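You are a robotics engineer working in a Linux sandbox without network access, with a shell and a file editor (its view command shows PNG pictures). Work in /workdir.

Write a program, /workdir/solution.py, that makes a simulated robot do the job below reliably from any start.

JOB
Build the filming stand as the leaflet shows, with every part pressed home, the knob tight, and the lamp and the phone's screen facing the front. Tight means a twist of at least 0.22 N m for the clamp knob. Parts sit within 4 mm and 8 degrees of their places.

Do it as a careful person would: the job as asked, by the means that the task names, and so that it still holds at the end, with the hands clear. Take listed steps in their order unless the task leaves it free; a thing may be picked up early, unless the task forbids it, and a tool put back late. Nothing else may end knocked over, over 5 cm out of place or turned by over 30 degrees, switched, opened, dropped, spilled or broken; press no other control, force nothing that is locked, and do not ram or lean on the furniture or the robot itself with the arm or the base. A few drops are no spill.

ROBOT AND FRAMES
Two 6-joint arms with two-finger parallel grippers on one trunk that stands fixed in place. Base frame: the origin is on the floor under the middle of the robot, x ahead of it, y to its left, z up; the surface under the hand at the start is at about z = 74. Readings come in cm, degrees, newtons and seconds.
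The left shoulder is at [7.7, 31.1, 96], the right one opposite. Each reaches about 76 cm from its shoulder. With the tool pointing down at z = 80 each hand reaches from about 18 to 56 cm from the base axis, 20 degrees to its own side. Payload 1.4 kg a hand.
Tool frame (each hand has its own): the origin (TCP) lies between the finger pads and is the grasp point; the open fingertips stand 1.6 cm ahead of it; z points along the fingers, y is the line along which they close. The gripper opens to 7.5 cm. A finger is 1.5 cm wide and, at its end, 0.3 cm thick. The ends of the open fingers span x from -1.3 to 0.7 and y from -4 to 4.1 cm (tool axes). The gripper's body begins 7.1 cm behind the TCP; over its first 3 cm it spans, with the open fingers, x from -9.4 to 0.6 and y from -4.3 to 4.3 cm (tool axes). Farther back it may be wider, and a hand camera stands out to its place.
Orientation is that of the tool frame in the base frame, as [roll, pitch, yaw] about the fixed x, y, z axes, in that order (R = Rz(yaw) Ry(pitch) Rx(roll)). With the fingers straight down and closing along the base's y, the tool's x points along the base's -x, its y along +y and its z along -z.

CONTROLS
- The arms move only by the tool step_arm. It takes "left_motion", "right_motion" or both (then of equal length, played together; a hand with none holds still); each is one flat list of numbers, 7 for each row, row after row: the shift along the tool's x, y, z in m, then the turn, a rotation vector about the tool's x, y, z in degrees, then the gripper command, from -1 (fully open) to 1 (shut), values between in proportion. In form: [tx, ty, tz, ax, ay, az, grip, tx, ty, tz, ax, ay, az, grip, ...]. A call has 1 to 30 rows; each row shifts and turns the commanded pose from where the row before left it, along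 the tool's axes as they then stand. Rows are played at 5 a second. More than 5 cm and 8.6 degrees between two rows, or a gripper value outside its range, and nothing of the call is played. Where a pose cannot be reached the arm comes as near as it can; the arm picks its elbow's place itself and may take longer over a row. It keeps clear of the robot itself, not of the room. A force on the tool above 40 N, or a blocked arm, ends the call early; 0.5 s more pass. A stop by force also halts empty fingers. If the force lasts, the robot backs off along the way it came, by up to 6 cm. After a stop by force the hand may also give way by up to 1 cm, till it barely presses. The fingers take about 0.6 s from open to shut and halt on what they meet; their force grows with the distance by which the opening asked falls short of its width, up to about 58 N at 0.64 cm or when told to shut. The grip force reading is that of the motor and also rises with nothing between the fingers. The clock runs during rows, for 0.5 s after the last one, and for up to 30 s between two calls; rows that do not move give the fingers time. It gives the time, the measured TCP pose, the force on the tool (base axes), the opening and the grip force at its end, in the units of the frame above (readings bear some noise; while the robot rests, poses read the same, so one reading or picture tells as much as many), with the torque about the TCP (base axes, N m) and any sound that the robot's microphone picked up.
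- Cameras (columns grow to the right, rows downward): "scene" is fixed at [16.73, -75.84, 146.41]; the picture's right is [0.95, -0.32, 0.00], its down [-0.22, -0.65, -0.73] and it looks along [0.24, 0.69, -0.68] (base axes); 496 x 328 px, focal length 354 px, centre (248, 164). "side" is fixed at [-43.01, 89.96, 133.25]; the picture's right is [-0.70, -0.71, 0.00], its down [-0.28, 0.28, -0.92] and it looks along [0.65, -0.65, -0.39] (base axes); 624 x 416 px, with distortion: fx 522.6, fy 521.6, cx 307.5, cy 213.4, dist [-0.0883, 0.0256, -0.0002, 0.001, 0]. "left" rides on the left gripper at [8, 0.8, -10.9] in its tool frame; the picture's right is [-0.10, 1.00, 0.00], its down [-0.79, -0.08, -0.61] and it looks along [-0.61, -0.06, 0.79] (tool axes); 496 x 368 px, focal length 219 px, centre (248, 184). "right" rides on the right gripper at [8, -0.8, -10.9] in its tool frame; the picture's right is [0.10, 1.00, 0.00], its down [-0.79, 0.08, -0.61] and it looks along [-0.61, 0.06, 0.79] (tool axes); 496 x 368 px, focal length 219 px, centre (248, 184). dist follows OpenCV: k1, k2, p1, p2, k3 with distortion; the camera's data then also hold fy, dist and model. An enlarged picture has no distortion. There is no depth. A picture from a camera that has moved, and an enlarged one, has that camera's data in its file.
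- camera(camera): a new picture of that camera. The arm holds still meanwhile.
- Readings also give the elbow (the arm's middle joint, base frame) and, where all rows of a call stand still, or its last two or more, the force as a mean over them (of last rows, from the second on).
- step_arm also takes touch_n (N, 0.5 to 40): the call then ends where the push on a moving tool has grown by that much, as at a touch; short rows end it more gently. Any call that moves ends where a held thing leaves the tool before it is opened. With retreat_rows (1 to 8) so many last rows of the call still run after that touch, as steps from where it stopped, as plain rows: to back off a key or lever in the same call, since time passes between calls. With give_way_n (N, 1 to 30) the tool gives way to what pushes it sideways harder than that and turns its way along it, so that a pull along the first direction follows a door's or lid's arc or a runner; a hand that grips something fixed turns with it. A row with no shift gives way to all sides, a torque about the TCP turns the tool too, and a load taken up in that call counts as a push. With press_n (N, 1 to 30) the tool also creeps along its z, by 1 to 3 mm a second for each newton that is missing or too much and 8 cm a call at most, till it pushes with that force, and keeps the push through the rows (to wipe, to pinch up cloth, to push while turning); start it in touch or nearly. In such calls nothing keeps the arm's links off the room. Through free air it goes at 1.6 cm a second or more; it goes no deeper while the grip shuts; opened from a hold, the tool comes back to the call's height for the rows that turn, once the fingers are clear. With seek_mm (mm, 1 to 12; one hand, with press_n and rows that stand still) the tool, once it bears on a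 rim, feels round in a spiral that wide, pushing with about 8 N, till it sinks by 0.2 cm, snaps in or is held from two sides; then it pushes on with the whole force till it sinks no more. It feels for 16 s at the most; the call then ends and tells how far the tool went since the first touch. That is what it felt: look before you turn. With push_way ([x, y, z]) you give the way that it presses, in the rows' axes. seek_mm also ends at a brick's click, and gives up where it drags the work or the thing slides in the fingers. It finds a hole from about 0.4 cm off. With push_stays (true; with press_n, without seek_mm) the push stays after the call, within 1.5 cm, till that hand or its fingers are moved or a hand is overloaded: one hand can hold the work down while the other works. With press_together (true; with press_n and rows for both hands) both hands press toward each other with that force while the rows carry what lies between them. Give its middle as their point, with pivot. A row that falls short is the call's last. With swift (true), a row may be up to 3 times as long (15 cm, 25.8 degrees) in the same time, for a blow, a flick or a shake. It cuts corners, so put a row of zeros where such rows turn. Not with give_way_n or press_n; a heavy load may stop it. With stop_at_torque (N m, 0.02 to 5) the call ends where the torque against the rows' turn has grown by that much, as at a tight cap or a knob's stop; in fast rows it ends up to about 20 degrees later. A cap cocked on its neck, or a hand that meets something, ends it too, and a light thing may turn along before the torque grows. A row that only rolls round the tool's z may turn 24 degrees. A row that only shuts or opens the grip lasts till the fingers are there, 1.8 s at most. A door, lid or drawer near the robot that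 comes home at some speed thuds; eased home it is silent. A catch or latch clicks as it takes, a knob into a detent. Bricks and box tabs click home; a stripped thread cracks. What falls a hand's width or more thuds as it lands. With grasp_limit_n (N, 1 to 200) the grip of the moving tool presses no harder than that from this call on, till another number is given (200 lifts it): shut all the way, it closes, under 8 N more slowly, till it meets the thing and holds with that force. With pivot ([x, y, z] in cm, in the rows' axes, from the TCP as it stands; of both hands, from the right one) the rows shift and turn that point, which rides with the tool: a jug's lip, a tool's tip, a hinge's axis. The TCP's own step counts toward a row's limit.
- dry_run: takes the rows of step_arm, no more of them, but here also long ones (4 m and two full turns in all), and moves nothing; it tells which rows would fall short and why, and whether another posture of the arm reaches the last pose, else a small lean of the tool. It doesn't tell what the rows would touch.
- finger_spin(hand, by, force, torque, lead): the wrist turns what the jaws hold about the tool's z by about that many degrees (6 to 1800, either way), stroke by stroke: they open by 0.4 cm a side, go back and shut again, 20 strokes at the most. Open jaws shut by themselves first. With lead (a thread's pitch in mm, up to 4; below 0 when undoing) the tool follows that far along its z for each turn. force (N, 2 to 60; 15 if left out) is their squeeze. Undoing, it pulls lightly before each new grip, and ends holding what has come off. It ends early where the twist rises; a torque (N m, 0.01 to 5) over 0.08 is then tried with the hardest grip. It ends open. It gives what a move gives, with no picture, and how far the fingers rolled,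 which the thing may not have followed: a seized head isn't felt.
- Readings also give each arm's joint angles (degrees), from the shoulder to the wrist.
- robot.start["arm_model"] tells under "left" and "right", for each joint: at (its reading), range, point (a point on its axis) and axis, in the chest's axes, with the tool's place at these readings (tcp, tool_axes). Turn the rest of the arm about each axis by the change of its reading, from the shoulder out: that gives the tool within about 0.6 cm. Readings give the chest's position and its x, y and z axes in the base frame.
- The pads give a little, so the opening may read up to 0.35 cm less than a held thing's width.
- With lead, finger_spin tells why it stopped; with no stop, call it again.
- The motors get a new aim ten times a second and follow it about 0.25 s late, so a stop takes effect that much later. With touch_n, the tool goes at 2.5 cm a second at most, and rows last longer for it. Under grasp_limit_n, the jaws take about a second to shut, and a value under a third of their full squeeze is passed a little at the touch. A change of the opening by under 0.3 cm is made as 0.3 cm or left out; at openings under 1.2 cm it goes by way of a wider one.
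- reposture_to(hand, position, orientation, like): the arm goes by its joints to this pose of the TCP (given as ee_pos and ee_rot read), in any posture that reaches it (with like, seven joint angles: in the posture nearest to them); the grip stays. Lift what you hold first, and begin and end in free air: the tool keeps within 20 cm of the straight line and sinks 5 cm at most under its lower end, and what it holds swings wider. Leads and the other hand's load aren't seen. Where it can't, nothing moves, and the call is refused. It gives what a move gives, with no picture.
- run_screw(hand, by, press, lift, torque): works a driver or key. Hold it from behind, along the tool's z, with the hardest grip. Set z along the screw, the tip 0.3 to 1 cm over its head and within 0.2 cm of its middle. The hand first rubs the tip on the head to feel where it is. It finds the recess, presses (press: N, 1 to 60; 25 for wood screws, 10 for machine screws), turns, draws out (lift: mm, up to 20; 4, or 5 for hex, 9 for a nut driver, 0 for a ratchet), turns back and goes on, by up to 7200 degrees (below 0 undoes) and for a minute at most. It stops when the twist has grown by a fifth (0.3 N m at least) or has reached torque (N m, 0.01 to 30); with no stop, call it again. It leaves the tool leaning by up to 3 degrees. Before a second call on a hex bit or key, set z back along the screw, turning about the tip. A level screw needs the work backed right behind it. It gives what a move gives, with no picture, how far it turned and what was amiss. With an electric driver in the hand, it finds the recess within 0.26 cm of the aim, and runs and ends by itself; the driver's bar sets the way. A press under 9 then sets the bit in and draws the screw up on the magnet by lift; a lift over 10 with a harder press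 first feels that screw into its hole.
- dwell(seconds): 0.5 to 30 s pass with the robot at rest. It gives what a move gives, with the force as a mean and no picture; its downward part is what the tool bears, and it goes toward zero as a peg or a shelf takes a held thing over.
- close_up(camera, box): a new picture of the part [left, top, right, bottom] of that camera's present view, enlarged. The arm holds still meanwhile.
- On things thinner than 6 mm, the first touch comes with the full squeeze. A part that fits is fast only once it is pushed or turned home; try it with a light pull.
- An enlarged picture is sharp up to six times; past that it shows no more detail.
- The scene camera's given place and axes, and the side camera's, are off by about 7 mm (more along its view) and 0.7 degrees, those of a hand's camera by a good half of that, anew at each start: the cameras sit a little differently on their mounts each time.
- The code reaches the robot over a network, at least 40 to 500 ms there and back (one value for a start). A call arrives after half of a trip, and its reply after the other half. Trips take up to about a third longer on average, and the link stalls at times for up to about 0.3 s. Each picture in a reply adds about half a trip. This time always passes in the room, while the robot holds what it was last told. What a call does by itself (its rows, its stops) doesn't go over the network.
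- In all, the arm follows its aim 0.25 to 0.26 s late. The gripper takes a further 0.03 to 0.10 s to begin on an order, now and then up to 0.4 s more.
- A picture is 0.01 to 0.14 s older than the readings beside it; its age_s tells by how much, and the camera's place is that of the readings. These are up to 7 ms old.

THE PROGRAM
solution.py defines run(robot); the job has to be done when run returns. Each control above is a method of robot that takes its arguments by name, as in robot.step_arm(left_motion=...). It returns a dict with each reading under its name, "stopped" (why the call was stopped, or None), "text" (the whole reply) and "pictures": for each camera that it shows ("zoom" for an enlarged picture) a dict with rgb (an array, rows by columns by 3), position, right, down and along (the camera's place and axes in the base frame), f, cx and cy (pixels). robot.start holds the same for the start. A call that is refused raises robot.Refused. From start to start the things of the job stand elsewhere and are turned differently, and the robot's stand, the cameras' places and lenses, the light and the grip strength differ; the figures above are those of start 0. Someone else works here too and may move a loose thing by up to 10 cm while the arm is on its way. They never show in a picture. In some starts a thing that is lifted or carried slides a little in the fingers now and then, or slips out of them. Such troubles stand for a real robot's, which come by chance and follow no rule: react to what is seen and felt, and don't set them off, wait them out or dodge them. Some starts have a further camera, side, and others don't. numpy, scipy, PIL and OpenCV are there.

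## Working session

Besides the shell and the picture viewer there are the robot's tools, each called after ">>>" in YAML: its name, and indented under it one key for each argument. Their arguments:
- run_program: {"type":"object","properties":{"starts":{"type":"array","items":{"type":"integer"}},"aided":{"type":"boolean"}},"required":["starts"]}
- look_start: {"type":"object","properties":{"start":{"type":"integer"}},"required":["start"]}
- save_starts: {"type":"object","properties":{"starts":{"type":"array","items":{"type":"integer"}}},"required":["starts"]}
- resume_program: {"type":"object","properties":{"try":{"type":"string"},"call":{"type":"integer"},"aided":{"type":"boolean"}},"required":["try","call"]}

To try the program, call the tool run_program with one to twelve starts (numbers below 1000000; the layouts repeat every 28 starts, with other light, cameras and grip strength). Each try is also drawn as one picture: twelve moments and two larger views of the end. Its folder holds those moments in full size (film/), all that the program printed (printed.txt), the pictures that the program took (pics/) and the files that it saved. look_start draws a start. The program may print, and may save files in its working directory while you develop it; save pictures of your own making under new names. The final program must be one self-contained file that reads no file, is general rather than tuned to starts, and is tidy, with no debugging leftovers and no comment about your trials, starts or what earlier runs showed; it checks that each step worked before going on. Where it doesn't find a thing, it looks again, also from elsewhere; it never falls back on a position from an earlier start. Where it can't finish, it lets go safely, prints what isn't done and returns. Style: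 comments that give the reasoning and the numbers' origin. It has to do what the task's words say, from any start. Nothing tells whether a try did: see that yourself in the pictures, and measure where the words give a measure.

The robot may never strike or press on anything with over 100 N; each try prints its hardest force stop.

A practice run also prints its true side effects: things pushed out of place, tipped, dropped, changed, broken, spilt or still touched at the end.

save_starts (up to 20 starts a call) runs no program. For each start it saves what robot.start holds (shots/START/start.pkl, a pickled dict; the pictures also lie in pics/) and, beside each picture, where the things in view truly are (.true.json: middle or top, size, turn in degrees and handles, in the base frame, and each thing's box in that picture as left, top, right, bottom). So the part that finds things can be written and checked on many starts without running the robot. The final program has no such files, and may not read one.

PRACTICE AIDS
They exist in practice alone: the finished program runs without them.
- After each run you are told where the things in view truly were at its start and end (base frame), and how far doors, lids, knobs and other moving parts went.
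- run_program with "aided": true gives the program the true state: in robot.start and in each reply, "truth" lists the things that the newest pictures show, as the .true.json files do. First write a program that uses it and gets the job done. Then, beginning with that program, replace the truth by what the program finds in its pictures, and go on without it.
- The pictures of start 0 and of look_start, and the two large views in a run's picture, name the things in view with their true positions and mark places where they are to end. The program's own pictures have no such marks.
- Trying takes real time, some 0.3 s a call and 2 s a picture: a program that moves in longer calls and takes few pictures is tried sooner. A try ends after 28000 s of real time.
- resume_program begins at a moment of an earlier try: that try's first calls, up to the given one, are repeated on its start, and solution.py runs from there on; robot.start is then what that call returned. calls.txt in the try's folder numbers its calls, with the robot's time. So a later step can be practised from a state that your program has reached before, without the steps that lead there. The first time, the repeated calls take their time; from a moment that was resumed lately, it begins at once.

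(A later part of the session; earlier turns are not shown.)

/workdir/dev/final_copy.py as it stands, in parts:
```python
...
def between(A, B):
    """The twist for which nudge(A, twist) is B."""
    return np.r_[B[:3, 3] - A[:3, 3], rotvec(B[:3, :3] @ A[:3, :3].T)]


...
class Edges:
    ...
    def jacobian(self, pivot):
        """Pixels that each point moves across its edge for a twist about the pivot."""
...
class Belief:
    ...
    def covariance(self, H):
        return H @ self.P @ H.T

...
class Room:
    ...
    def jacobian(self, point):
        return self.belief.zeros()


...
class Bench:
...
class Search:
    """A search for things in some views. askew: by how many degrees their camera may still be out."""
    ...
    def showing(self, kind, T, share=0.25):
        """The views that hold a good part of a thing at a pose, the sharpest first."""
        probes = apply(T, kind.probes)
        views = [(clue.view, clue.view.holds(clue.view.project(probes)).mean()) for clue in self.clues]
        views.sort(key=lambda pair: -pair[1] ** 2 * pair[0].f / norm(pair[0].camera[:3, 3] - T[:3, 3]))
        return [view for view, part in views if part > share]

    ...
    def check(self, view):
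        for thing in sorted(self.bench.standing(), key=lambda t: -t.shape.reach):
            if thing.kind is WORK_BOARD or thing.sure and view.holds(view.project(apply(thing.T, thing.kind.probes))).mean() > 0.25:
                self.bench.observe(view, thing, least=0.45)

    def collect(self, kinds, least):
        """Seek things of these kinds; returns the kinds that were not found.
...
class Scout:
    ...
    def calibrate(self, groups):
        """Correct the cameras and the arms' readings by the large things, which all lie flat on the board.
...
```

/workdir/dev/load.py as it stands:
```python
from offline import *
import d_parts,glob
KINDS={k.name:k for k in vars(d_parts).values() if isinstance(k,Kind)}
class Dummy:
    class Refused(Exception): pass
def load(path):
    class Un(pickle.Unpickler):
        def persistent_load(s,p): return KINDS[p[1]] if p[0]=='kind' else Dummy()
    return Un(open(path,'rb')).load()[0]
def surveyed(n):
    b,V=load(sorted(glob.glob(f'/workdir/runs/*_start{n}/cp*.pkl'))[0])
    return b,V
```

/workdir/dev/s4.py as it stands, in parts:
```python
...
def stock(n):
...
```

View /workdir/v/a.png

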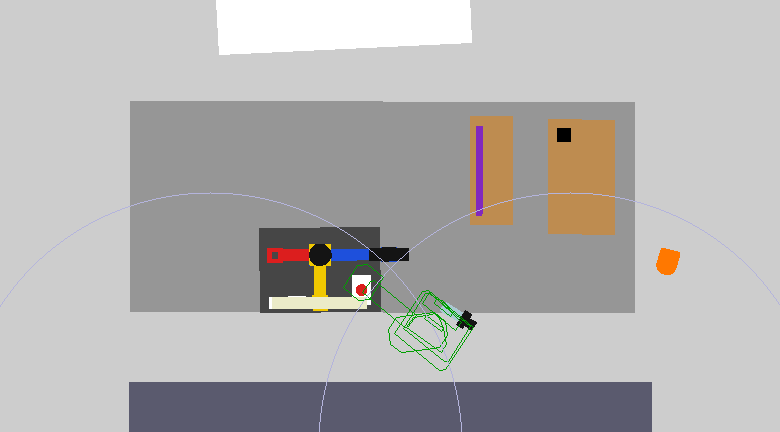

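```bash
cd /workdir && sed -n 1,413p src/i_search.py
```

```text
from h_plan import *

# --------------------------------------------------------------------------------------
# Finding things wherever and however they lie. Poses are guessed by laying a model edge on
# an edge in a picture, judged by edges and colours in all views, and the best are fitted.
# --------------------------------------------------------------------------------------
# Hue and its half-width, least and most saturation, least and most brightness, with the bench top as
# grey of brightness 1. The ranges hold nine tenths of what each colour shows in light, shade and glare.
COLOURS = {"black": (0, 180, 0, 0.3, 0, 0.68), "dark": (0, 180, 0, 0.15, 0.15, 0.83), "mat": (0, 180, 0, 0.12, 0.7, 1.2),
           "metal": (0, 180, 0, 0.3, 0.5, 9), "light": (0, 180, 0, 0.28, 0.35, 9), "white": (0, 180, 0, 0.14, 1.15, 9),
           "red": (2, 7, 0.3, 1, 0.25, 9), "orange": (24, 4, 0.62, 1, 0.3, 9), "yellow": (40, 4, 0.5, 1, 0.35, 9),
           "blue": (221, 12, 0.3, 1, 0.25, 9), "purple": (290, 45, 0.18, 1, 0.2, 9), "wood": (30, 5, 0.3, 0.58, 0.35, 9),
           "hole": (0, 180, 0.2, 1, 0, 0.9), "led": (0, 180, 0, 0.55, 1.0, 9), "phone": (0, 180, 0, 1, 0, 1.1),
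           "bench": (0, 180, 0, 0.3, 0.65, 1.6)}
SUPPORTS = (WORK_BOARD, PHONE_BLOCK, PHONE_IN_BLOCK, PARTS_BLOCK, BASE)  # flat things that others may lie on
# The holes in which parts stand: 2.2 cm deep for the column, 1.4 for a peg, 1.7 for the phone.
PEG_HOLES = [(PHONE_BLOCK, shift(1.8, 0, 0.8) @ turn(Z, 90)), (PARTS_BLOCK, shift(3, 0, 0.8)), (PARTS_BLOCK, shift(-3, -6, 0.8))]
HOLES = {COLUMN: [(PARTS_BLOCK, shift(-3, 7))], PHONE: [(PHONE_BLOCK, shift(-2, 0, 0.45) @ turn(Z, 90))],
         CRADLE: PEG_HOLES, LAMP: PEG_HOLES, MICROPHONE: PEG_HOLES}
# Things whose front and back have one outline: the colour of the back, and points on it.
BACKS = {PHONE: ("purple", [(x, 0.45, z) for x in range(-6, 7, 2) for z in (3.5, 5, 6)]),
         LAMP: ("black", [(x, 1.0, z) for x in range(-2, 3) for z in (3.2, 4.3, 5.4)])}
DIRECTIONS = np.array([(math.sqrt(1 - z * z) * math.cos(2.4 * k), math.sqrt(1 - z * z) * math.sin(2.4 * k), z)
                       for k, z in enumerate(np.linspace(-0.992, 0.992, 128))])


def likeness(hsv, ranges):
    """1 within a colour's ranges, falling to 0 outside."""
    hue, half, least_s, most_s, least_v, most_v = np.moveaxis(np.asarray(ranges, np.float32), -1, 0)
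    off = np.abs((hsv[..., 0] * np.float32(1.5) - hue + 180) % 360 - 180)
    s, v = hsv[..., 1] / np.float32(250), hsv[..., 2] / np.float32(80)
    excess = np.max([(off - half) / 5, (least_s - s) / 0.1, (s - most_s) / 0.1, (least_v - v) / 0.2, (v - most_v) / 0.2], 0)
    return np.clip(1 - excess, 0, 1)


class Looks:
    """For each direction from which a kind is seen: some points on its edges, on its faces and just outside it."""

    def __init__(self, kind):
        shape, rows = kind.shape, []
        points, normals, colours = surface(shape.solids, shape.reach / 7)
        inner = np.minimum(cKDTree(shape.point).query(points)[0] / 0.25, 1) ** 2
        ranges = np.array([COLOURS[colour] for colour in colours])
        for direction in DIRECTIONS:
            eye = shape.middle + 9000 * direction
            edge, along, out, _ = shape.outline(eye, 1 + len(shape.point) // 400)
            halo = edge + 0.9 * out
            halo = halo[~shape.hides(halo - 50 * direction, eye) & out.any(1)]
            i = np.linspace(0, len(edge) - 1, 56).astype(int)
            area = (0.01 + inner) * np.maximum(normals @ direction, 0) * ~shape.hides(points + 0.02 * normals, eye)
            j = np.searchsorted(np.cumsum(area), (np.arange(24) + 0.5) / 24 * area.sum())
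            rows.append((edge[i], along[i], np.r_[points[j], halo[np.linspace(0, len(halo) - 1, 16).astype(int)]],
                         np.r_[ranges[j], [COLOURS["bench"]] * 16]))
        self.edges, self.along, self.faces, self.ranges = (np.array(column, np.float32) for column in zip(*rows))
        self.keys = [c for c in sorted(set(colours)) if np.mean(colours == c) > 0.15 and c != "phone"]


looks = functools.lru_cache(None)(Looks)


class Clues:
    """A view's edges and colours, and the part of it that the robot and the known things account for."""

    def __init__(self, view, bench):
        self.view = view
        image = view.smooth(0.8)
        gx, gy = (cv2.Sobel(image, cv2.CV_32F, *order, scale=0.25) for order in ((1, 0), (0, 1)))
        size = np.hypot(gx, gy)
        gx, gy = (np.take_along_axis(g, size.argmax(2)[..., None], 2)[..., 0] for g in (gx, gy))
        floor = 2.5 * np.percentile(size.max(2), 35) + 0.04 * image.mean(2)
        edges = cv2.Canny(np.int16(100 * gx / floor), np.int16(100 * gy / floor), 60, 110, L2gradient=True) > 0
        # The direction of an edge is averaged over some pixels, as twice its angle.
        doubled = cv2.GaussianBlur(np.dstack([gx * gx - gy * gy, 2 * gx * gy]), (0, 0), 1.5)
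        angle = (np.arctan2(doubled[..., 1], doubled[..., 0]) / 2 + math.pi / 2) % math.pi
        self.pixels, self.angles = np.argwhere(edges)[:, ::-1], angle[edges]
        # nearness[k]: pixels to the next edge that runs within 17 degrees of k eighths of a half turn.
        self.nearness = np.array([np.minimum(cv2.distanceTransform(
            np.uint8(~(edges & (np.abs((angle * 8 / math.pi - k + 4) % 8 - 4) < 0.75))), cv2.DIST_L2, 3), 255)
            for k in range(8)], np.uint8)
        self.explain(bench.standing())
        grid = np.mgrid[:view.size[0]:6, :view.size[1]:6].reshape(2, -1).T
        ground = view.ground(grid, BOARD)
        grid = grid[bench.on_table(ground) & self.bare[grid[:, 1], grid[:, 0]] & ~TRUNK.hides(ground, view.camera[:3, 3])]
        # Colours are taken against the bench top's grey. That is a little above the median, for most parts are darker.
        # A view that shows little of the bench goes by the camera's last one.
        if len(grid) > 1000 or view.name not in bench.greys:
            bench.greys[view.name] = np.percentile(image[grid[:, 1], grid[:, 0]] if len(grid) > 20 else image.reshape(-1, 3), 60, axis=0)
        self.hsv = np.uint8(np.minimum(cv2.cvtColor(image / bench.greys[view.name], cv2.COLOR_RGB2HSV) * (1 / 1.5, 250, 80), 255))

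    def explain(self, things):
        view = self.view
        view.camera = view.eye.T
        known, filled = np.zeros((2, *view.size[::-1]), np.uint8)

        def fill(mask, shape, T):
            for solid in shape.solids:
                corners = apply(T, solid.corners)
                if (apply(inv(view.camera), corners)[:, 2] > 0).any():
                    cv2.fillConvexPoly(mask, cv2.convexHull(np.int32(view.project(corners).round())), 1)

        for shape, T in view.covers:
            fill(known, shape, view.camera @ T)
        for centre, radius in view.balls:
            depth = apply(inv(view.camera), centre)[2]
            if depth > radius:
                cv2.circle(known, np.int32(view.project(centre)).tolist(), int(view.f * radius / depth), 1, -1)
        for thing in things:
            if thing.kind is not WORK_BOARD:
                fill(filled if thing.kind in SUPPORTS else known, thing.kind.body, thing.T)
            if thing.kind in SUPPORTS:
                points, along, _, _ = thing.kind.shape.outline(apply(inv(thing.T), view.camera[:3, 3]), 2)
                ends = apply(thing.T, points[:, None] + along[:, None] * thing.kind.shape.step * np.array([[-1], [1]]))
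                cv2.polylines(known, np.int32(view.project(ends).round()), False, 1)
        self.open = cv2.dilate(known, np.ones((5, 5), np.uint8)) == 0
        self.open[[0, -1]] = self.open[:, [0, -1]] = False
        self.bare = self.open & (filled == 0)

    def at(self, pixels):
        pixels = np.clip(np.rint(pixels), 0, self.view.size - 1).astype(int)
        return pixels[..., 1], pixels[..., 0]

    def judge(self, kind, poses, tolerance):
        """For each pose: the matched and the open share of its edges, of its faces and of its surroundings."""
        view, look = self.view, looks(kind)
        T = (inv(view.camera) @ poses).astype(np.float32)
        middle = apply(T, kind.shape.middle[None])[:, 0]
        seen = np.argmin(np.einsum("nij,ni->nj", T[:, :3, :3], middle) @ DIRECTIONS.T, 1)
        points, along, faces = apply(T, look.edges[seen]), look.along[seen] @ np.swapaxes(T[:, :3, :3], 1, 2), apply(T, look.faces[seen])
        depth = np.maximum(points[..., 2:], 1)
        flat = points[..., :2] / depth
        run = along[..., :2] - flat * along[..., 2:]
        at = self.at(flat * view.f + view.centre)
        off = self.nearness[(np.rint(np.arctan2(run[..., 1], run[..., 0]) * (8 / math.pi)).astype(int) % 8, *at)]
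        edges, edges_open = np.exp(-0.5 * (off / (1 + tolerance * view.f / depth[..., 0])) ** 2), self.open[at]
        at = self.at(faces[..., :2] / np.maximum(faces[..., 2:], 1) * view.f + view.centre)
        colours = likeness(self.hsv[at], look.ranges[seen])
        terms = (edges, edges_open), (colours[:, :24], self.open[at][:, :24]), (colours[:, 24:], self.bare[at][:, 24:])
        return np.array([[(value * counts).mean(1), counts.mean(1)] for value, counts in terms])

    def guess(self, kind, bench, level):
        """Poses in which one of the kind's level edges lies on an open edge beside one of its colours."""
        view, look = self.view, looks(kind)
        if kind is LEAFLET:
            # It is full of edges; but it stands behind the board and faces the robot.
            return np.array([bench.board.T @ shift(x, y) @ turn(Z, yaw) @ kind.rests[0]
                             for x, y, yaw in RANDOM.uniform((-25, 24, -15), (25, 44, 15), (2500, 3))])
        seeds = np.flatnonzero(self.open[self.at(self.pixels)] & bench.on_table(view.ground(self.pixels, BOARD + 1)))
        across = np.c_[-np.sin(self.angles[seeds]), np.cos(self.angles[seeds])]
        beside = self.hsv[self.at(self.pixels[seeds] + np.multiply.outer((-3, 3), across))]
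        seeds = seeds[np.max([likeness(beside, COLOURS[key]) for key in look.keys], (0, 1), initial=0) > 0.7]
        if len(seeds) < 15:
            return np.zeros((0, 4, 4))
        seeds = RANDOM.choice(seeds, min(6 * len(seeds), 12000 if kind.shape.reach > 20 else 3500))
        pixels, angles = self.pixels[seeds], self.angles[seeds]
        # The first rest is the most common one. Now and then a small thing leans on another.
        poses = np.array(kind.rests)[RANDOM.integers(len(kind.rests), size=len(seeds)) * (RANDOM.random(len(seeds)) < 0.7)]
        leans = RANDOM.uniform(-0.6, 0.6, len(seeds)) * (RANDOM.random(len(seeds)) < 0.25) * (kind.shape.reach < 8.5)
        poses[:, :3] = rotations(leans[:, None] * np.eye(3)[RANDOM.integers(2, size=len(seeds))]) @ poses[:, :3]
        poses[:, 2, 3] -= apply(poses, kind.body.corners)[..., 2].min(1)
        side = RANDOM.choice(np.flatnonzero(DIRECTIONS[:, 2] > 0.5), len(seeds))
        seen = np.argmax(np.einsum("nij,ni->nj", poses[:, :3, :3], DIRECTIONS[side]) @ DIRECTIONS.T, 1)
        along = look.along[seen] @ np.swapaxes(poses[:, :3, :3], 1, 2)
        rows, which = np.arange(len(seeds)), (RANDOM.random(along.shape[:2]) * (np.abs(along[..., 2]) < 0.3)).argmax(1)
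        point, along = apply(poses, look.edges[seen, which][:, None])[:, 0], along[rows, which]
        height = level(view.ground(pixels, BOARD + point[:, 2])) + point[:, 2]
        spot = view.ground(pixels, height)
        run = view.ground(pixels + np.c_[np.cos(angles), np.sin(angles)], height) - spot
        yaw = np.arctan2(run[:, 1], run[:, 0]) - np.arctan2(along[:, 1], along[:, 0]) + math.pi * RANDOM.integers(2, size=len(seeds))
        motion = np.tile(np.eye(4), (len(seeds), 1, 1))
        motion[:, :3, :3] = rotations(np.outer(yaw, Z))
        motion[:, :3, 3] = spot - apply(motion, point[:, None])[:, 0]
        return motion @ poses


class Search:
    """A search for things in some views. askew: by how many degrees their camera may still be out."""

    def __init__(self, bench, views, tumbled=False, askew=0.0):
        self.bench, self.tumbled, self.askew, self.clues = bench, tumbled, askew, [Clues(view, bench) for view in views]
        self._map_heights()

    def _map_heights(self):
        """Heights of what a thing may lie on, on a grid of 0.25 cm; each is shrunk by one cell."""
        self.heights = np.full((480, 720), TABLE, np.float32)
        solids = [apply(t.T, solid.corners) for t in self.bench.standing() if t.kind is not LEAFLET for solid in t.kind.body.solids]
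        for corners in sorted(solids, key=lambda corners: corners[:, 2].max()):
            # Nothing lies on what is as narrow and tall as the stand or the phone.
            if corners[:, 2].max() < BOARD + 4:
                cv2.fillConvexPoly(self.heights, cv2.convexHull(np.int32(4 * corners[:, [1, 0]] + (360.5, 0.5))), corners[:, 2].max())
        self.heights = cv2.erode(self.heights, np.ones((3, 3), np.uint8))

    def level(self, points):
        cells = np.clip(np.rint(4 * points[..., :2] + (0, 360)), 0, (479, 719)).astype(int)
        return self.heights[cells[..., 0], cells[..., 1]]

    def dropped(self, kind, poses):
        probes = apply(poses, kind.probes[:120])
        poses = poses.copy()
        poses[:, 2, 3] += (self.level(probes) - probes[..., 2]).max(1)
        return poses

    def odds(self, kind, poses):
        """Unless it has fallen, a thing needs more evidence for lying otherwise than steadily or standing in a hole."""
        return np.where((np.abs(poses[:, 2, 2] - kind.rests[0][2, 2]) < 0.5) | (poses[:, 2, 2] > 0.9) | self.tumbled, 1, 0.7)

    def matches(self, kind, poses, tolerance, clues=None):
        """For each pose: how well its edges match, and how well its colours do. What no view shows matches poorly."""
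        sums = np.tile(np.array([[[0.06], [0.3]], [[0.06], [0.3]], [[0.06], [0.1]]]), len(poses))
        middles = apply(poses, kind.shape.middle[None])[:, 0]
        for clue in clues or self.clues:
            view = clue.view
            margin = kind.shape.reach * view.f / np.linalg.norm(middles - view.camera[:3, 3], axis=1)
            near = np.flatnonzero(view.holds(view.project(middles), -0.7 * margin[:, None]))
            if len(near):
                sums[..., near] += clue.judge(kind, poses[near], tolerance)
        edges, colours, halo = sums[:, 0] / sums[:, 1]
        return edges, (0.2 + 0.8 * colours) * (0.3 + 0.7 * halo)

    def judge(self, kind, poses, tolerance, clues=None):
        return np.prod(self.matches(kind, poses, tolerance, clues), 0) * self.odds(kind, poses)

    def unlike(self, kind, poses, scores, count):
        """The best few poses that differ from each other."""
        order, chosen = np.argsort(-scores), []
        marks = kind.shape.middle + 0.6 * np.diag(kind.shape.high - kind.shape.middle)
        places = apply(poses[order], marks)
        while len(order) and len(chosen) < count:
            chosen.append(order[0])
            twins = apply(poses[order[0]] @ kind.symmetries, marks)
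            far = np.linalg.norm(places[:, None] - twins, axis=-1).max(2).min(1) > 0.4 + 0.15 * kind.shape.reach
            order, places = order[far], places[far]
        return poses[chosen]

    def flattened(self, kind, T):
        """A pose laid flat in the nearest of the kind's ways to rest, and the angle that this takes."""
        ups = (np.array(kind.rests)[:, None] @ kind.symmetries)[..., 2, :3].reshape(-1, 3) @ T[:3, :3].T
        flat = about(apply(T, kind.shape.middle), swing(ups[ups[:, 2].argmax()], Z)) @ T
        return self.dropped(kind, flat[None])[0], apart(T, flat)[1]

    def refine(self, kind, poses, lean):
        """Let each pose creep toward a better match, leaning too if it may."""
        reach, middle = kind.shape.reach, kind.shape.middle
        for scale in (1.0, 0.8, 0.6, 0.4, 0.25):
            step = scale * (0.25 + 0.04 * reach)
            trials = np.repeat(poses, 40, 0)
            noise = RANDOM.normal(size=(len(trials), 5)) * (RANDOM.random((len(trials), 5)) < 0.6)
            noise[::40] = 0
            centres = apply(trials, middle[None])[:, 0] + step * noise[:, :3] * (1, 1, 0)
            trials[:, :3, :3] = rotations(noise[:, [3, 4, 2]] * (0.15 * scale * lean, 0.15 * scale * lean, step / reach)) @ trials[:, :3, :3]
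            trials[:, :3, 3] = centres - trials[:, :3, :3] @ middle
            trials = self.dropped(kind, trials)
            scores = self.judge(kind, trials, 0.6 * step).reshape(-1, 40)
            poses = trials.reshape(-1, 40, 4, 4)[np.arange(len(poses)), scores.argmax(1)]
        return poses, scores.max(1)

    def showing(self, kind, T, share=0.25):
        """The views that hold a good part of a thing at a pose, the sharpest first."""
        probes = apply(T, kind.probes)
        views = [(clue.view, clue.view.holds(clue.view.project(probes)).mean()) for clue in self.clues]
        views.sort(key=lambda pair: -pair[1] ** 2 * pair[0].f / norm(pair[0].camera[:3, 3] - T[:3, 3]))
        return [view for view, part in views if part > share]

    def best(self, kind, *hints):
        """The likeliest pose of one more thing of this kind, as a fit with a score; hints are tried as well."""
        self._map_heights()
        tolerance, guesses = 0.15 + 0.03 * kind.shape.reach, []
        for clue in self.clues:
            clue.explain(self.bench.standing())
            # The phone can only stand in its slot, unless it has fallen.
            poses = clue.guess(kind, self.bench, self.level) if kind is not PHONE or self.tumbled else ()
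            if len(poses):
                guesses += list(poses[np.argsort(-self.judge(kind, poses, tolerance, [clue]))[:150]])
        poses = [block.T @ hole @ turn(Z, angle) for holder, hole in HOLES.get(kind, []) for block in self.bench.all(holder)
                 for angle in range(0, 90 if kind is PHONE else 360 // kind.turns, 90)]
        if poses:
            poses = list(self.unlike(kind, np.array(poses), self.judge(kind, np.array(poses), tolerance), 2))
        results = [self.weigh(kind, T, 1) for T in poses + list(hints)]
        if guesses:
            guesses, leans = self.dropped(kind, np.array(guesses)), kind not in SUPPORTS and kind is not LEAFLET
            guesses = self.unlike(kind, guesses, self.judge(kind, guesses, tolerance), 12)
            for lean in range(1 + leans):
                leaders = self.unlike(kind, *self.refine(kind, guesses, lean), 2)
                # A thing turned end for end or on its back has much the same outline, so these are tried too.
                flips = [about(kind.shape.middle, turn(axis, 180)) for axis in (X, Y, Z)]
                flips = [T for T in leaders[0] @ np.array(flips)
                         if kind is not LEAFLET and max(rest[2, :3] @ T[2, :3] for rest in kind.rests) > 0.8]
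                for T in self.unlike(kind, *self.refine(kind, np.array([*leaders, *flips]), lean), 3):
                    results.append(self.weigh(kind, T, 4 if lean else 0.7))
                    # Leaning takes more evidence where nothing known props the thing up.
                    flat, angle = self.flattened(kind, results[-1].T)
                    laid = self.dropped(kind, results[-1].T[None])[0]
                    if lean and apply(laid, kind.shape.middle)[2] > apply(flat, kind.shape.middle)[2] - 0.05:
                        results[-1].score *= 0.72
        best = max(results, key=lambda result: result.score, default=Fit(None, None, None, 0, 0))
        # It is clear how the thing lies unless another way to lie at that place fits nearly as well.
        rivals = [r.score for r in results if norm(np.ptp(apply(np.array([r.T, best.T]), kind.shape.middle[None]), axis=0)) < 3
                  and min(apart(r.T, best.T @ S)[1] for S in kind.symmetries) > 25]
        best.clear = best.score > 1.25 * max(rivals, default=0) and (kind not in BACKS or self.facing(kind, best.T) > 0.08)
        return best

    def weigh(self, kind, T, lean):
        """Fit a pose, which may lean by some degrees, and score it. Each view may be 1 mm out, so each has its own say."""
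        views, items, hiders = self.showing(kind, T, 0.1)[:5], [(kind.shape, np.eye(4))], self.bench.hiders()
        if kind in BACKS and self.facing(kind, T) < 0:
            T = T @ turn(Z, 180)
        play = 0.2 + 0.02 * kind.shape.reach
        cov = spread(play, play, play, lean + self.askew, lean + self.askew, 3)
        # To a camera that is askew, a thing on the table is nearer or further than it seems.
        sight = math.radians(self.askew) * (T[:3, 3] - self.clues[0].view.camera[:3, 3])
        cov[:3, :3] += np.outer(sight, sight)
        result = fit(views, items, T, cov, hiders)
        singles = [fit([view], items, result.T, spread(0.1, 0.1, 0.1, 0.4, 0.4, 0.4), hiders, rounds=2) for view in views]
        support = sum(f.support * f.count for f in singles) / (10 + sum(f.count for f in singles))
        # Colour has already picked the candidates; between them, edges tell best.
        (edges,), (look,) = self.matches(kind, result.T[None], 0.1)
        result.score = support * edges ** 2 * math.sqrt(look) * self.odds(kind, result.T[None])[0]
        return result

    def facing(self, kind, T):
        """Above 0 if the views show the back's colour on the back rather than on the front."""
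        colour, back = BACKS[kind]
        evidence, hiders = 0.0, self.bench.hiders(*self.bench.all(kind))
        for clue, side in itertools.product(self.clues, (1, -1)):
            points = apply(T, np.array(back) * (1, side, 1))
            squarely = max(0, side * T[:3, 1] @ unit(clue.view.camera[:3, 3] - points.mean(0)) - 0.15)
            alike = likeness(clue.hsv[clue.at(clue.view.project(points))], COLOURS[colour])
            evidence += side * squarely * np.mean((alike - 0.45) * clue.view.unhidden(points, hiders))
        return evidence

    def admit(self, views):
        """Take in more views, and let the known things in them correct their cameras."""
        for view in views:
            view.camera = view.eye.T
            self.clues.append(Clues(view, self.bench))
            self.check(view)

    def check(self, view):
        for thing in sorted(self.bench.standing(), key=lambda t: -t.shape.reach):
            if thing.kind is WORK_BOARD or thing.sure and view.holds(view.project(apply(thing.T, thing.kind.probes))).mean() > 0.25:
                self.bench.observe(view, thing, least=0.45)

    def collect(self, kinds, least):
        """Seek things of these kinds; returns the kinds that were not found.

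        The large ones come first, for parts lie on them, and the leaflet has pictures of parts. Then
        the best fit is always believed first, so that no weak one covers another thing.
        """
        missing = []
        for large in (True, False):
            wanted, fits = [kind for kind in kinds if (kind in SUPPORTS or kind is LEAFLET) == large], {}
            while wanted:
                for kind in wanted:
                    fits[kind] = fits.get(kind) or self.best(PHONE_IN_BLOCK if kind is PHONE_BLOCK else kind)
                kind = max(wanted, key=lambda k: fits[k].score)
                if fits[kind].score < least:
                    break
                wanted.remove(kind)
                thing = self.adopt(kind, fits.pop(kind))
                fits = {k: f for k, f in fits.items()
                        if not f.score or thing.kind.body.distance(apply(inv(thing.T) @ f.T, k.probes)).min() > 0.3}
            missing += wanted
        return missing

    def settled(self, kind, T):
        """A fitted pose laid on what is under it, flat if it nearly is, and how far that may be out."""
        laid, angle = self.flattened(kind, T)
        flat = kind in SUPPORTS or angle < 3.5
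        if not flat:
            laid = self.dropped(kind, T[None])[0]
        if kind in SUPPORTS:
            return laid, spread(2, 2, 0.03, 0.1, 0.1, 3)
        # What would have to be lifted far for that stands in a hole.
        if laid[2, 3] > T[2, 3] + 0.9:
            return T, spread(2, 2, 0.3, 5, 5, 5)
        return laid, spread(2, 2, 0.1, 2, 2, 5) if flat else spread(2, 2, 0.1 + 0.03 * kind.shape.reach, 5, 5, 5)

    def adopt(self, kind, result, thing=None):
        """Believe a fit: tie the thing to the camera that shows it best, then let the other views check it."""
        bench, views = self.bench, self.showing(kind, result.T)
        T, cov = self.settled(kind, result.T)
        if thing is None:
            thing = Thing(kind, bench.room, T, cov)
            bench.things.append(thing)
        thing.reset(bench.room, T, cov)
        thing.sure = result.clear and result.score > 0.38
        for view in views[:1]:
            H = thing.jacobian(T[:3, 3]) - view.eye.jacobian(T[:3, 3])
            bench.belief.update(H, inv(result.cov), inv(result.cov) @ between(T, result.T), spread(0.06, 0.06, 0.1, 0.5, 0.5, 0.4))
        for view in views[1:5]:
            bench.observe(view, thing)
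        return thing


def find_board(clue):
    """The board's edges are faint, but all round them its grey is bluer and darker than the table's beige."""
    view, along = clue.view, (np.arange(14) + 0.5) / 7 - 1
    rims = [[(42 * a, s * (17.5 + out), 0) for a in along] for out in (-1.2, 1.2) for s in (1, -1)]
    ends = [[(s * (42 + out), 17.5 * a, 0) for a in along] for out in (-1.2, 1.2) for s in (1, -1)]
    pairs = np.concatenate([np.reshape(rims, (2, -1, 3)), np.reshape(ends, (2, -1, 3))], 1)
    # A plan of the table in cells of 0.5 cm, from x = -20 and y = -90.
    pixels = view.project(np.dstack([*np.mgrid[-20:110:0.5, -90:90:0.5], np.full((260, 360), BOARD - 0.3)]))
    plan = np.log(view.sample(pixels, 1.0) + 5)
    blue, light = plan[..., 2] - plan[..., 0], np.where(clue.open[clue.at(pixels)], plan[..., 1], np.nan)
    x, y = (np.ravel(cells)[:, None] for cells in np.mgrid[90:180, 110:250])
    best = 0.0, None
    for yaw in np.arange(-110, -69.9, 1.25):
        inside, outside = ((x + dx, y + dy) for dx, dy, _ in np.rint(2 * apply(turn(Z, yaw), pairs)).astype(int).transpose(0, 2, 1))
        bluer, darker = blue[inside] - blue[outside], light[outside] - light[inside]
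        score = ((bluer > 0.05) & (bluer < 0.3) & (darker > 0.03) & (darker < 0.45)).mean(1)
        near = score > score.max() - 0.03
        if score.max() > best[0]:
            best = score.max(), shift(np.median(x[near]) / 2 - 20, np.median(y[near]) / 2 - 90, TABLE) @ turn(Z, yaw)
    return best
```

```bash
cd /workdir && cat dev/s4.py; ./l2 135 | grep -v "direct\|tap" | head -75 | cut -c1-150
```

```text
# offline take_stock on recorded views: s4.py START... (env TRACE=1, ALL=1, PIC=1)
from load import *
import j_scout,os,glob,re,harness
from j_scout import Scout
from s2 import err
def stock(n):
    for d in sorted(glob.glob(f'/workdir/runs/*_start{n}'))[::-1]:
        m=re.search(r'CHECKPOINT (\d+) stock',open(d+'/log.txt').read())
        if m:
            class Un(pickle.Unpickler):
                def find_class(s,m,n): return Exception if n=='Refused' else super().find_class(m,n)
                def persistent_load(s,p): return harness.KINDS[p[1]] if p[0]=='kind' else None
            sc,far,near=Un(open(f'{d}/cp{m[1]}.pkl','rb')).load()[0]
            for t in sc.bench.things: t.squashed=None
            return sc,far,near
    b,V=surveyed(n)
    for v in V[:7]: v.covers.append((TRUNK,inv(v.camera)))
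    return Scout(b),V[1:7],V[7:]
def run(n):
    sc,far,near=stock(n);b=sc.bench;t0=time.time();o=[];adopt,admit,place=Search.adopt,Search.admit,Scout.calibrate
    def logged(s,k,r):
        e=err(b,k,r.T,n)
        if e or os.environ.get('ALL'): o.append(f"{k.name[:7]} {r.score:.2f}{'c'*int(r.clear)} {e};")
        return adopt(s,k,r)
    def adm(s,v):
        return admit(s,v)
    def off():
        e=[t.middle-min((u['centre'] for u in fulltruth(n%28) if NAMES[u['name']] is t.kind),key=lambda c:norm(c-t.middle)) for t in b.things if t.kind not in(LEAFLET,WORK_BOARD)]
        return np.median(e,0)[:2].round(1) if e else ''
    def pl(s,groups):
        best,up=Search.best,b.belief.update;seen=[];used=[]
        def bs(q,k):
            r=best(q,k)
            if r.score>.2: seen.append(f'{q.clues[0].view.name[0]}{k.name[:3]}{r.score*100:.0f}')
            return r
        Search.best=bs;b.belief.update=lambda *a:(used.append(1),up(*a));place(s,groups);Search.best=best;del b.belief.update
        d=[b.belief.covariance(v.eye.jacobian(v.ground(v.size/2,BOARD))-far[2].eye.jacobian(v.ground(v.size/2,BOARD))) for v in near]
        o.append(f'[{len(used)}/{len(seen)} d{max(math.sqrt(c[0,0]+c[1,1]) for c in d):.1f}]')
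        if os.environ.get('TRACE'): print(*seen)
    Search.admit,Search.adopt,Scout.calibrate=adm,logged,pl
    search,missing=sc.take_stock(far,near);Search.admit,Search.adopt,Scout.calibrate=admit,adopt,place
    print(n,f'{time.time()-t0:.0f}s off',off(),*o,*['NO '+k.name for k in missing],'doubt',sum(not getattr(t,'sure',0) for t in b.things)-1,flush=True)
    if os.environ.get('PIC'):
        for v in far+near: v.camera=v.eye.T
        mont([draw(v,[(t.kind.shape,t.T) for t in b.things if t.kind is not WORK_BOARD]) for v in near],'v/a.png',4,size=(400,300))
if __name__=='__main__':
    for n in sys.argv[1:]: run(int(n))
runs/055_start135
 adopt work board .00 [46.6 6.5 74.3] tilt 0 1 views
 adopt base .44 clear [50.9 12.4 76.3] tilt 0 14 views
 adopt phone block .44 clear [51.9 -12. 75.7] tilt 0 14 views
 adopt parts block .31 clear [50.3 -26.9 75.7] tilt 0 14 views
 adopt long arm .37 clear [59.3 36.3 75.5] tilt 8 14 views
 adopt short arm .31 clear [32.1 19.5 75.7] tilt 1 14 views
 adopt medium arm .25 clear [39.8 33.9 75.7] tilt 9 14 views
 [31 t=47 cpu=24] collected; missing []
 adopt clamp knob .55 clear [36.5 -8.1 75.6] tilt 0 14 views
 adopt sleeve .38 clear [29.6 8.2 75.5] tilt 0 14 views
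 adopt phone .36 clear [51.6 -10. 78.6] tilt 3 14 views
 adopt column .35 clear [64.2 -4.9 75.8] tilt 96 14 views
 adopt sleeve .30 clear [29.8 43. 76.2] tilt 26 14 views
 adopt sleeve .31 clear [38.9 41.9 75.8] tilt 4 14 views
 adopt shutter remote .29 clear [38.4 -35.7 75.2] tilt 2 14 views
 adopt microphone .25 clear [39.3 -20.5 75.6] tilt 95 14 views
 adopt cradle .24 [51.7 -14.4 77.8] tilt 69 14 views
 adopt windscreen .20 [33. -29.1 76.1] tilt 88 14 views
 adopt lamp .19 [50.3 -30.1 78.7] tilt 1 14 views
 [31 t=47 cpu=42] collected; missing ['leaflet']
 adopt parts block .17 clear [50.3 -27.1 75.7] tilt 0 28 views
 adopt sleeve .42 clear [29.6 8.2 75.6] tilt 1 28 views
 adopt sleeve .39 clear [38.8 41.9 75.7] tilt 1 28 views
 adopt sleeve .47 clear [29.5 43. 75.7] tilt 1 28 views
 adopt short arm .34 clear [32. 19.4 75.7] tilt 2 28 views
 adopt cradle .30 clear [51.6 -13.9 77.1] tilt 2 28 views
 adopt long arm .30 clear [59.2 36.4 75.7] tilt 1 28 views
 adopt phone .26 clear [51.6 -10. 78.7] tilt 2 28 views
 adopt column .25 clear [64.2 -5. 75.7] tilt 95 28 views
 adopt microphone .23 clear [39.2 -20.5 75.7] tilt 95 28 views
 adopt medium arm .22 [39.7 33.8 75.8] tilt 13 28 views
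 adopt lamp .13 [50.3 -29.7 79.3] tilt 2 28 views
 adopt shutter remote .13 clear [46.4 5.6 77.7] tilt 84 28 views
 [68 t=178 cpu=77] collected; missing ['leaflet', 'windscreen']
 adopt short arm .38 clear [32. 19.5 75.7] tilt 1 46 views
 adopt long arm .37 clear [59.3 36.5 75.6] tilt 1 46 views
 adopt medium arm .34 clear [39.9 34. 75.7] tilt 1 46 views
 adopt cradle .27 clear [51.6 -13.9 77.] tilt 4 46 views
 adopt column .16 clear [64.2 -5. 75.7] tilt 95 46 views
 adopt phone .15 clear [52.1 -10.2 78.3] tilt 1 46 views
 adopt microphone .13 clear [39.1 -20.6 75.8] tilt 95 46 views
 [125 t=378 cpu=119] collected; missing ['leaflet', 'parts block', 'windscreen', 'lamp', 'shutter remote']
 adopt leaflet .13 clear [82.9 -10. 87.7] tilt 31 61 views
 adopt long arm .41 clear [59.3 36.4 75.6] tilt 0 61 views
 adopt short arm .39 clear [32.1 19.5 75.7] tilt 1 61 views
 adopt medium arm .35 clear [39.9 34. 75.7] tilt 1 61 views
 adopt cradle .31 clear [51.6 -14. 77.1] tilt 1 61 views
 adopt microphone .17 clear [39.1 -20.7 75.8] tilt 95 61 views
 adopt phone .16 clear [51.6 -10.1 78.5] tilt 2 61 views
 adopt column .14 clear [64.2 -5. 75.7] tilt 95 61 views
 [169 t=543 cpu=174] collected; missing ['parts block', 'windscreen', 'lamp', 'shutter remote']
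[169 t=543 cpu=174] STEP base
 adopt base .40 clear [49.5 11.7 76.4] tilt 0 1 views
 adopt short arm .25 clear [31.2 18.6 75.7] tilt 1 1 views
[173 t=580 cpu=176] GRASP short arm left cost .9 slant 1 at [31.2 18.6 75.7] grip [. . 1.95]
 width 3.36 want 3.4 off [-.02 -.01 -.03 .19 -.68 -.5]
 in hand [-.07 -.04 -.08 .72 .01 -.61]
[187 t=608 cpu=177] PUT [45.81 53.65 74.03]
 adopt sleeve .36 clear [29.6 8.2 75.7] tilt 1 1 views
[199 t=626 cpu=178] GRASP sleeve left cost .8 slant 1 at [29.6 8.2 75.7] grip [-. . 1.9]
 width 3.1 want 3.2 off [.03 -.11 -.01 -.38 -.7 -.38]
 in hand [.06 -.02 .04 -.46 -.02 -.11]
[211 t=641 cpu=181] PUT [30.39 -5.22 74.51]
[219 t=654 cpu=182] GRASP base left cost .9 slant 5 at [49.5 11.7 76.4] grip [-.06 2.5 3.1]
 width 3.79 want 3.8 off [-.12 .04 -. .72 -.35 .09]
 [235 t=694 cpu=182] dragged off [-3.23 1.3 . . . .01]
 adopt base .30 clear [34.7 13.1 76.4] tilt 0 1 views
[237 t=697 cpu=183] GRASP base left cost .7 slant 0 at [34.7 13.1 76.4] grip [-. 2.5 3.1]
 width 3.79 want 3.8 off [.03 -.08 -.09 -.12 -.79 -.19]
 [249 t=723 cpu=184] dragged off [-.4 -.45 . -. . .68]
 adopt base .30 clear [35.2 12.6 76.4] tilt 0 1 views
[251 t=726 cpu=185] STEP shutter remote 
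[251 t=726 cpu=185] SEEK shutter remote
 notfound shutter remote .05
```

```bash
cd /workdir && TRACE=1 ALL=1 PIC=1 ./py dev/s4.py 135; sed -n '/^class Fit/,$p' src/b_vision.py; cat src/e_belief.py
```

```text
spar49 spho42 sbas43 slon35 ssho26 llon24 lmed24 lbas23 lsho26 lbas31 lpho35 lpho29 rpar21
135 31s off [0.5 0.4] [13/13 d0.5] phone b 0.51c ; base 0.46c ; parts b 0.33c ; long ar 0.41c 0.2cm tilt 7/0 BAD; short a 0.30c ; medium  0.24c ; clamp k 0.55c ; sleeve 0.36c ; column 0.35c ; phone 0.35c ; sleeve 0.34c ; sleeve 0.30 0.5cm tilt 17/0 BAD; shutter 0.29c ; microph 0.25c ; cradle 0.24 ; windscr 0.20 ; lamp 0.19 ; NO leaflet doubt 13
class Fit:
    """A fitted pose, with its covariance, the pictures' share of the information, and its support."""

    def __init__(self, T, cov, information, support, count):
        self.T, self.cov, self.information, self.support, self.count = T, cov, information, support, count
        self.score, self.clear = 0.0, False  # set by a search


RANDOM = np.random.default_rng(1)


def explore(J, offset, strength, mean, cov, blur):
    """The twist under the prior that puts most points on edges, by sampling ever closer round the best."""
    pick = RANDOM.permutation(len(J))[:260]
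    J, offset, strength, blur = J[pick], offset[pick], strength[pick], blur[pick]
    root, precision = np.linalg.cholesky(cov), np.linalg.inv(cov)
    swing = np.linalg.norm(J @ root, axis=1)
    rows = np.arange(len(J))
    leaders = np.array([np.zeros(6), mean])
    for scale, count, keep in ((1.0, 700, 10), (0.4, 500, 6), (0.15, 300, 1)):
        sigma = np.maximum(0.3 * scale * swing, blur)
        cell = sigma / 1.5
        grid = np.arange(-40, 41)[None, :, None] * cell[:, None, None]
        table = (strength[:, None] * np.exp(-0.5 * ((grid - offset[:, None]) / sigma[:, None, None]) ** 2)).max(2)
        trials = leaders[np.arange(count) % len(leaders)]
        trials[len(leaders):] += scale * RANDOM.standard_normal((count - len(leaders), 6)) @ root.T
        cells = np.clip(np.rint(trials @ J.T / cell), -40, 40).astype(int) + 40
        score = table[rows, cells].mean(1) - 0.004 * (((trials - mean) @ precision) * (trials - mean)).sum(1)
        leaders = trials[np.argsort(-score)[:keep]]
    return leaders[0]


def fit(views, items, T0, cov, others=(), start=None, rounds=3, wide=True):
    """Fit the pose of a rigid group of (shape, pose in the group) to views; prior T0 with covariance cov.

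    wide: search the whole prior first; otherwise only descend from the start.
    """
    T = T0 if start is None else start
    precision = np.linalg.inv(cov)
    root = np.linalg.cholesky(cov)
    extent = max(norm(apply(P, s.middle)) + s.reach for s, P in items)
    doubt = math.sqrt(np.trace(cov[:3, :3])) + 0.6 * extent * math.sqrt(np.trace(cov[3:, 3:]))
    result = Fit(T, cov, np.zeros((6, 6)), 0.0, 0)
    for stage in range(rounds):
        searching = wide and stage == 0
        found = []
        for view in views:
            scale = view.f / max(min(norm(apply(T @ P, s.middle) - view.camera[:3, 3]) for s, P in items), 8)
            search = np.clip(2 * doubt * scale, 8, 90) if searching else np.clip(0.25 * scale, 6, 14)
            edges = Edges(view, [(s, T @ P) for s, P in items], others, search, 4 if scale < 15 else 6)
            if edges.count:
                # The shapes are true to about 0.2 mm, and an edge is found to about 0.7 pixels.
                found.append((edges, np.full(edges.count, math.hypot(0.7, 0.02 * scale))))
        if sum(e.count for e, _ in found) < 8:
            return Fit(T, cov, np.zeros((6, 6)), 0.0, 0)
        J = np.vstack([e.jacobian(T[:3, 3]) for e, _ in found])
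        peaks = max(e.offset.shape[1] for e, _ in found)
        offset, strength = (np.vstack([np.pad(getattr(e, name), ((0, 0), (0, peaks - e.offset.shape[1]))) for e, _ in found])
                            for name in ("offset", "strength"))
        blur = np.concatenate([b for _, b in found])
        mean = between(T, T0)
        twist = explore(J, offset, strength, mean, cov, 1.5 * blur) if searching else np.zeros(6)
        # Neighbouring points share their errors, so many points count as some 40 independent ones.
        share = min(1.0, 40 * len(found) ** 0.5 / len(J))
        for widen in (3, 3, 2, 2, 1.5, 1.5, 1.5) if stage < rounds - 1 else (2, 1.5, 1.5, 1.5, 1.5):
            weight, residual = match(offset, strength, J @ twist, widen * blur)
            weighted = J.T * (share * weight / (0.6 * blur) ** 2)
            information = weighted @ J
            twist = twist + np.linalg.solve(information + precision, weighted @ residual + precision @ (mean - twist))
        T = nudge(T, twist)
        result = Fit(T, np.linalg.inv(information + precision), information, float(weight.mean()), len(J))
    return result
from d_parts import *

# --------------------------------------------------------------------------------------
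# What is known, and how well. The arms read some degrees off and the cameras sit askew, so
# one Kalman filter holds their errors together with the places of all things. Each picture
# then corrects whichever of them is most in doubt.
# --------------------------------------------------------------------------------------
class Belief:
    def __init__(self):
        self.x, self.P = np.zeros(0), np.zeros((0, 0))

    def add(self, cov):
        """New variables; returns their slot."""
        slot = slice(len(self.x), len(self.x) + len(cov))
        self.x, self.P = np.pad(self.x, (0, len(cov))), np.pad(self.P, (0, len(cov)))
        self.P[slot, slot] = cov
        return slot

    def zeros(self):
        return np.zeros((6, len(self.x)))

    def covariance(self, H):
        return H @ self.P @ H.T

    def define(self, slot, H, noise):
        """Let a slot's error be H times the present errors, plus some noise."""
        shared, own = H @ self.P, self.covariance(H) + noise
        self.x[slot], self.P[slot], self.P[:, slot] = 0, shared, shared.T
        self.P[slot, slot] = own

    def fade(self, slot, keep, cov):
        """Let a slot forget part of its value and tend back to its first covariance."""
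        self.x[slot] *= keep
        self.P[slot] *= keep
        self.P[:, slot] *= keep
        self.P[slot, slot] += (1 - keep ** 2) * cov

    def update(self, H, information, evidence, floor):
        """Take in a measurement of H x in information form; it is never trusted beyond the floor."""
        gain = self.P @ H.T @ inv(np.eye(len(H)) + information @ (self.covariance(H) + floor))
        self.x += gain @ evidence
        self.P -= gain @ information @ H @ self.P
        self.P = (self.P + self.P.T) / 2


def turned(T):
    """Carries a twist from a frame's own axes to its parent's."""
    return np.kron(np.eye(2), T[:3, :3])


def in_axes(T, cov):
    """A covariance given in a frame's own axes, in those of its parent."""
    return turned(T) @ cov @ turned(T).T


class Room:
    """The parent of all frames that ride on nothing."""

    def __init__(self):
        self.belief, self.T = Belief(), np.eye(4)

    def jacobian(self, point):
        return self.belief.zeros()


class Frame:
    """A pose in a parent frame, known but for a small twist."""

    def __init__(self, parent, local, cov):
        self.belief, self.parent, self.anchor = parent.belief, parent, local
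        self.slot = self.belief.add(cov)

    @property
    def local(self):
        return nudge(self.anchor, self.belief.x[self.slot])

    @property
    def T(self):
        return self.parent.T @ self.local

    def jacobian(self, point):
        """The twist about a point in the room that each of the filter's variables gives this frame."""
        H = self.parent.jacobian(point)
        H[:, self.slot] += lever(point - self.T[:3, 3]) @ turned(self.parent.T)
        return H

    def reset(self, parent, local, cov):
        """Start anew from a pose in a parent frame."""
        self.parent, self.anchor = parent, local
        self.belief.define(self.slot, self.belief.zeros(), cov)

    def hand_to(self, parent):
        """Ride on another frame from now on, from the same pose and with the same doubts."""
        T = self.T
        H = turned(parent.T).T @ (self.jacobian(T[:3, 3]) - parent.jacobian(T[:3, 3]))
        self.belief.define(self.slot, H, 0)
        self.parent, self.anchor = parent, inv(parent.T) @ T

    def loosen(self, cov):
        """It may have moved in its parent frame by this much."""
        self.belief.P[self.slot, self.slot] += cov


class Thing(Frame):
    def __init__(self, kind, parent, local, cov):
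        super().__init__(parent, local, cov)
        self.kind, self.name, self.squashed = kind, kind.name, None
        self.sure = False     # a search has left no doubt of what it is and how it lies
        self.checked = False  # seen from near since it last may have moved
        self.tumbled = False  # it has fallen, and may lie any way up

    @property
    def shape(self):
        return self.squashed if self.squashed and not isinstance(self.parent, (Room, Thing)) else self.kind.shape

    @property
    def middle(self):
        return apply(self.T, self.kind.shape.middle)

    @property
    def corners(self):
        return apply(self.T, self.kind.body.corners)
```

View /workdir/v/a.png

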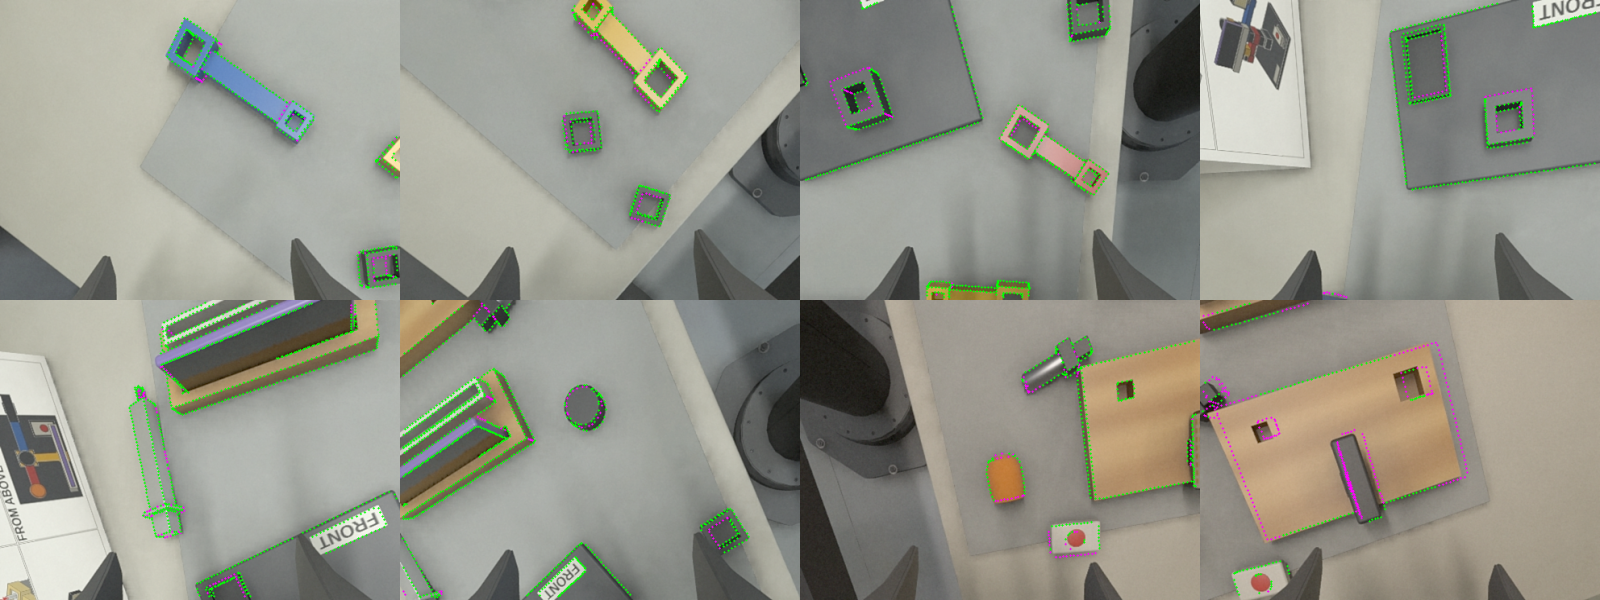

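```bash
cd /workdir && cat > dev/y5.py <<'E'
from s4 import *
sc,far,near=stock(135);b=sc.bench
ob=Bench.observe
def o(s,v,t,*a,**k):
    T=t.T;H=t.jacobian(T[:3,3])-v.eye.jacobian(T[:3,3]);sd=np.sqrt(np.diag(s.belief.covariance(H)))*harness.DEG
    r=ob(s,v,t,*a,**k)
    if v.name=='right': print('  obs',near.index(v),t.name,f'sup {r.support:.2f} n {r.count} d',(between(T,r.T)*harness.DEG).round(2),'sd',sd.round(2),'off',s.belief.x[s.arms['right'].offsets].round(1))
    return r
Bench.observe=o
ad=Search.adopt
def adopt(s,k,r,*a):
    print('adopt',k.name,round(r.score,2),r.clear,[near.index(v) if v in near else 's' for v in s.showing(k,r.T)]);return ad(s,k,r,*a)
Search.adopt=adopt
sc.calibrate([far]+[[v] for v in near]);A=b.arms['right']
print(b.belief.x[A.offsets].round(1),np.sqrt(np.diag(b.belief.P))[A.offsets].round(1))
search=Search(b,far+near);m=search.collect(j_scout.LANDMARKS,.2)
for v in near: search.check(v)
j=__import__('cp').cp('055_start135',966);A=j.bench.arms['right'];print('late',j.bench.belief.x[A.offsets].round(1),np.sqrt(np.diag(j.bench.belief.P))[A.offsets].round(1))
E
./py dev/y5.py
```

```text
[ 0.2  0.2  0.2  1.8  0.8 -2.4] [0.4 0.5 0.5 1.1 0.7 0.9]
adopt phone block 0.51 True ['s', 4, 5, 's', 's', 's']
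adopt base 0.46 True [3, 's', 's', 's', 2, 4]
adopt parts block 0.33 True [7, 's', 's', 6, 's']
  obs 6 parts block sup 0.80 n 153 d [-0.34 -0.1   0.43  0.53 -0.48 -0.83] sd [0.1  0.13 0.14 0.44 0.42 0.35] off [ 0.3  0.1  0.2  2.7  1.2 -2.7]
adopt long arm 0.41 True [0, 's', 's', 's']
adopt short arm 0.3 True [2, 's', 's', 's']
adopt medium arm 0.24 True [1, 's', 's', 2, 's', 's']
  obs 6 work board sup 0.25 n 90 d [-0.38 -0.44  0.32 -0.2   0.24  0.22] sd [0.15 0.1  0.22 0.35 0.31 0.45] off [ 0.3  0.1  0.1  2.6  1.2 -2.7]
  obs 7 work board sup 0.27 n 88 d [-0.1  -0.46  0.25 -0.07  0.01  0.61] sd [0.18 0.12 0.21 0.34 0.34 0.48] off [ 0.3  0.1  0.1  2.6  1.2 -2.7]
late [ 1.   2.4 -1.5  3.8  4.  -1.7] [0.2 0.2 0.2 0.2 0.1 0.2]
```

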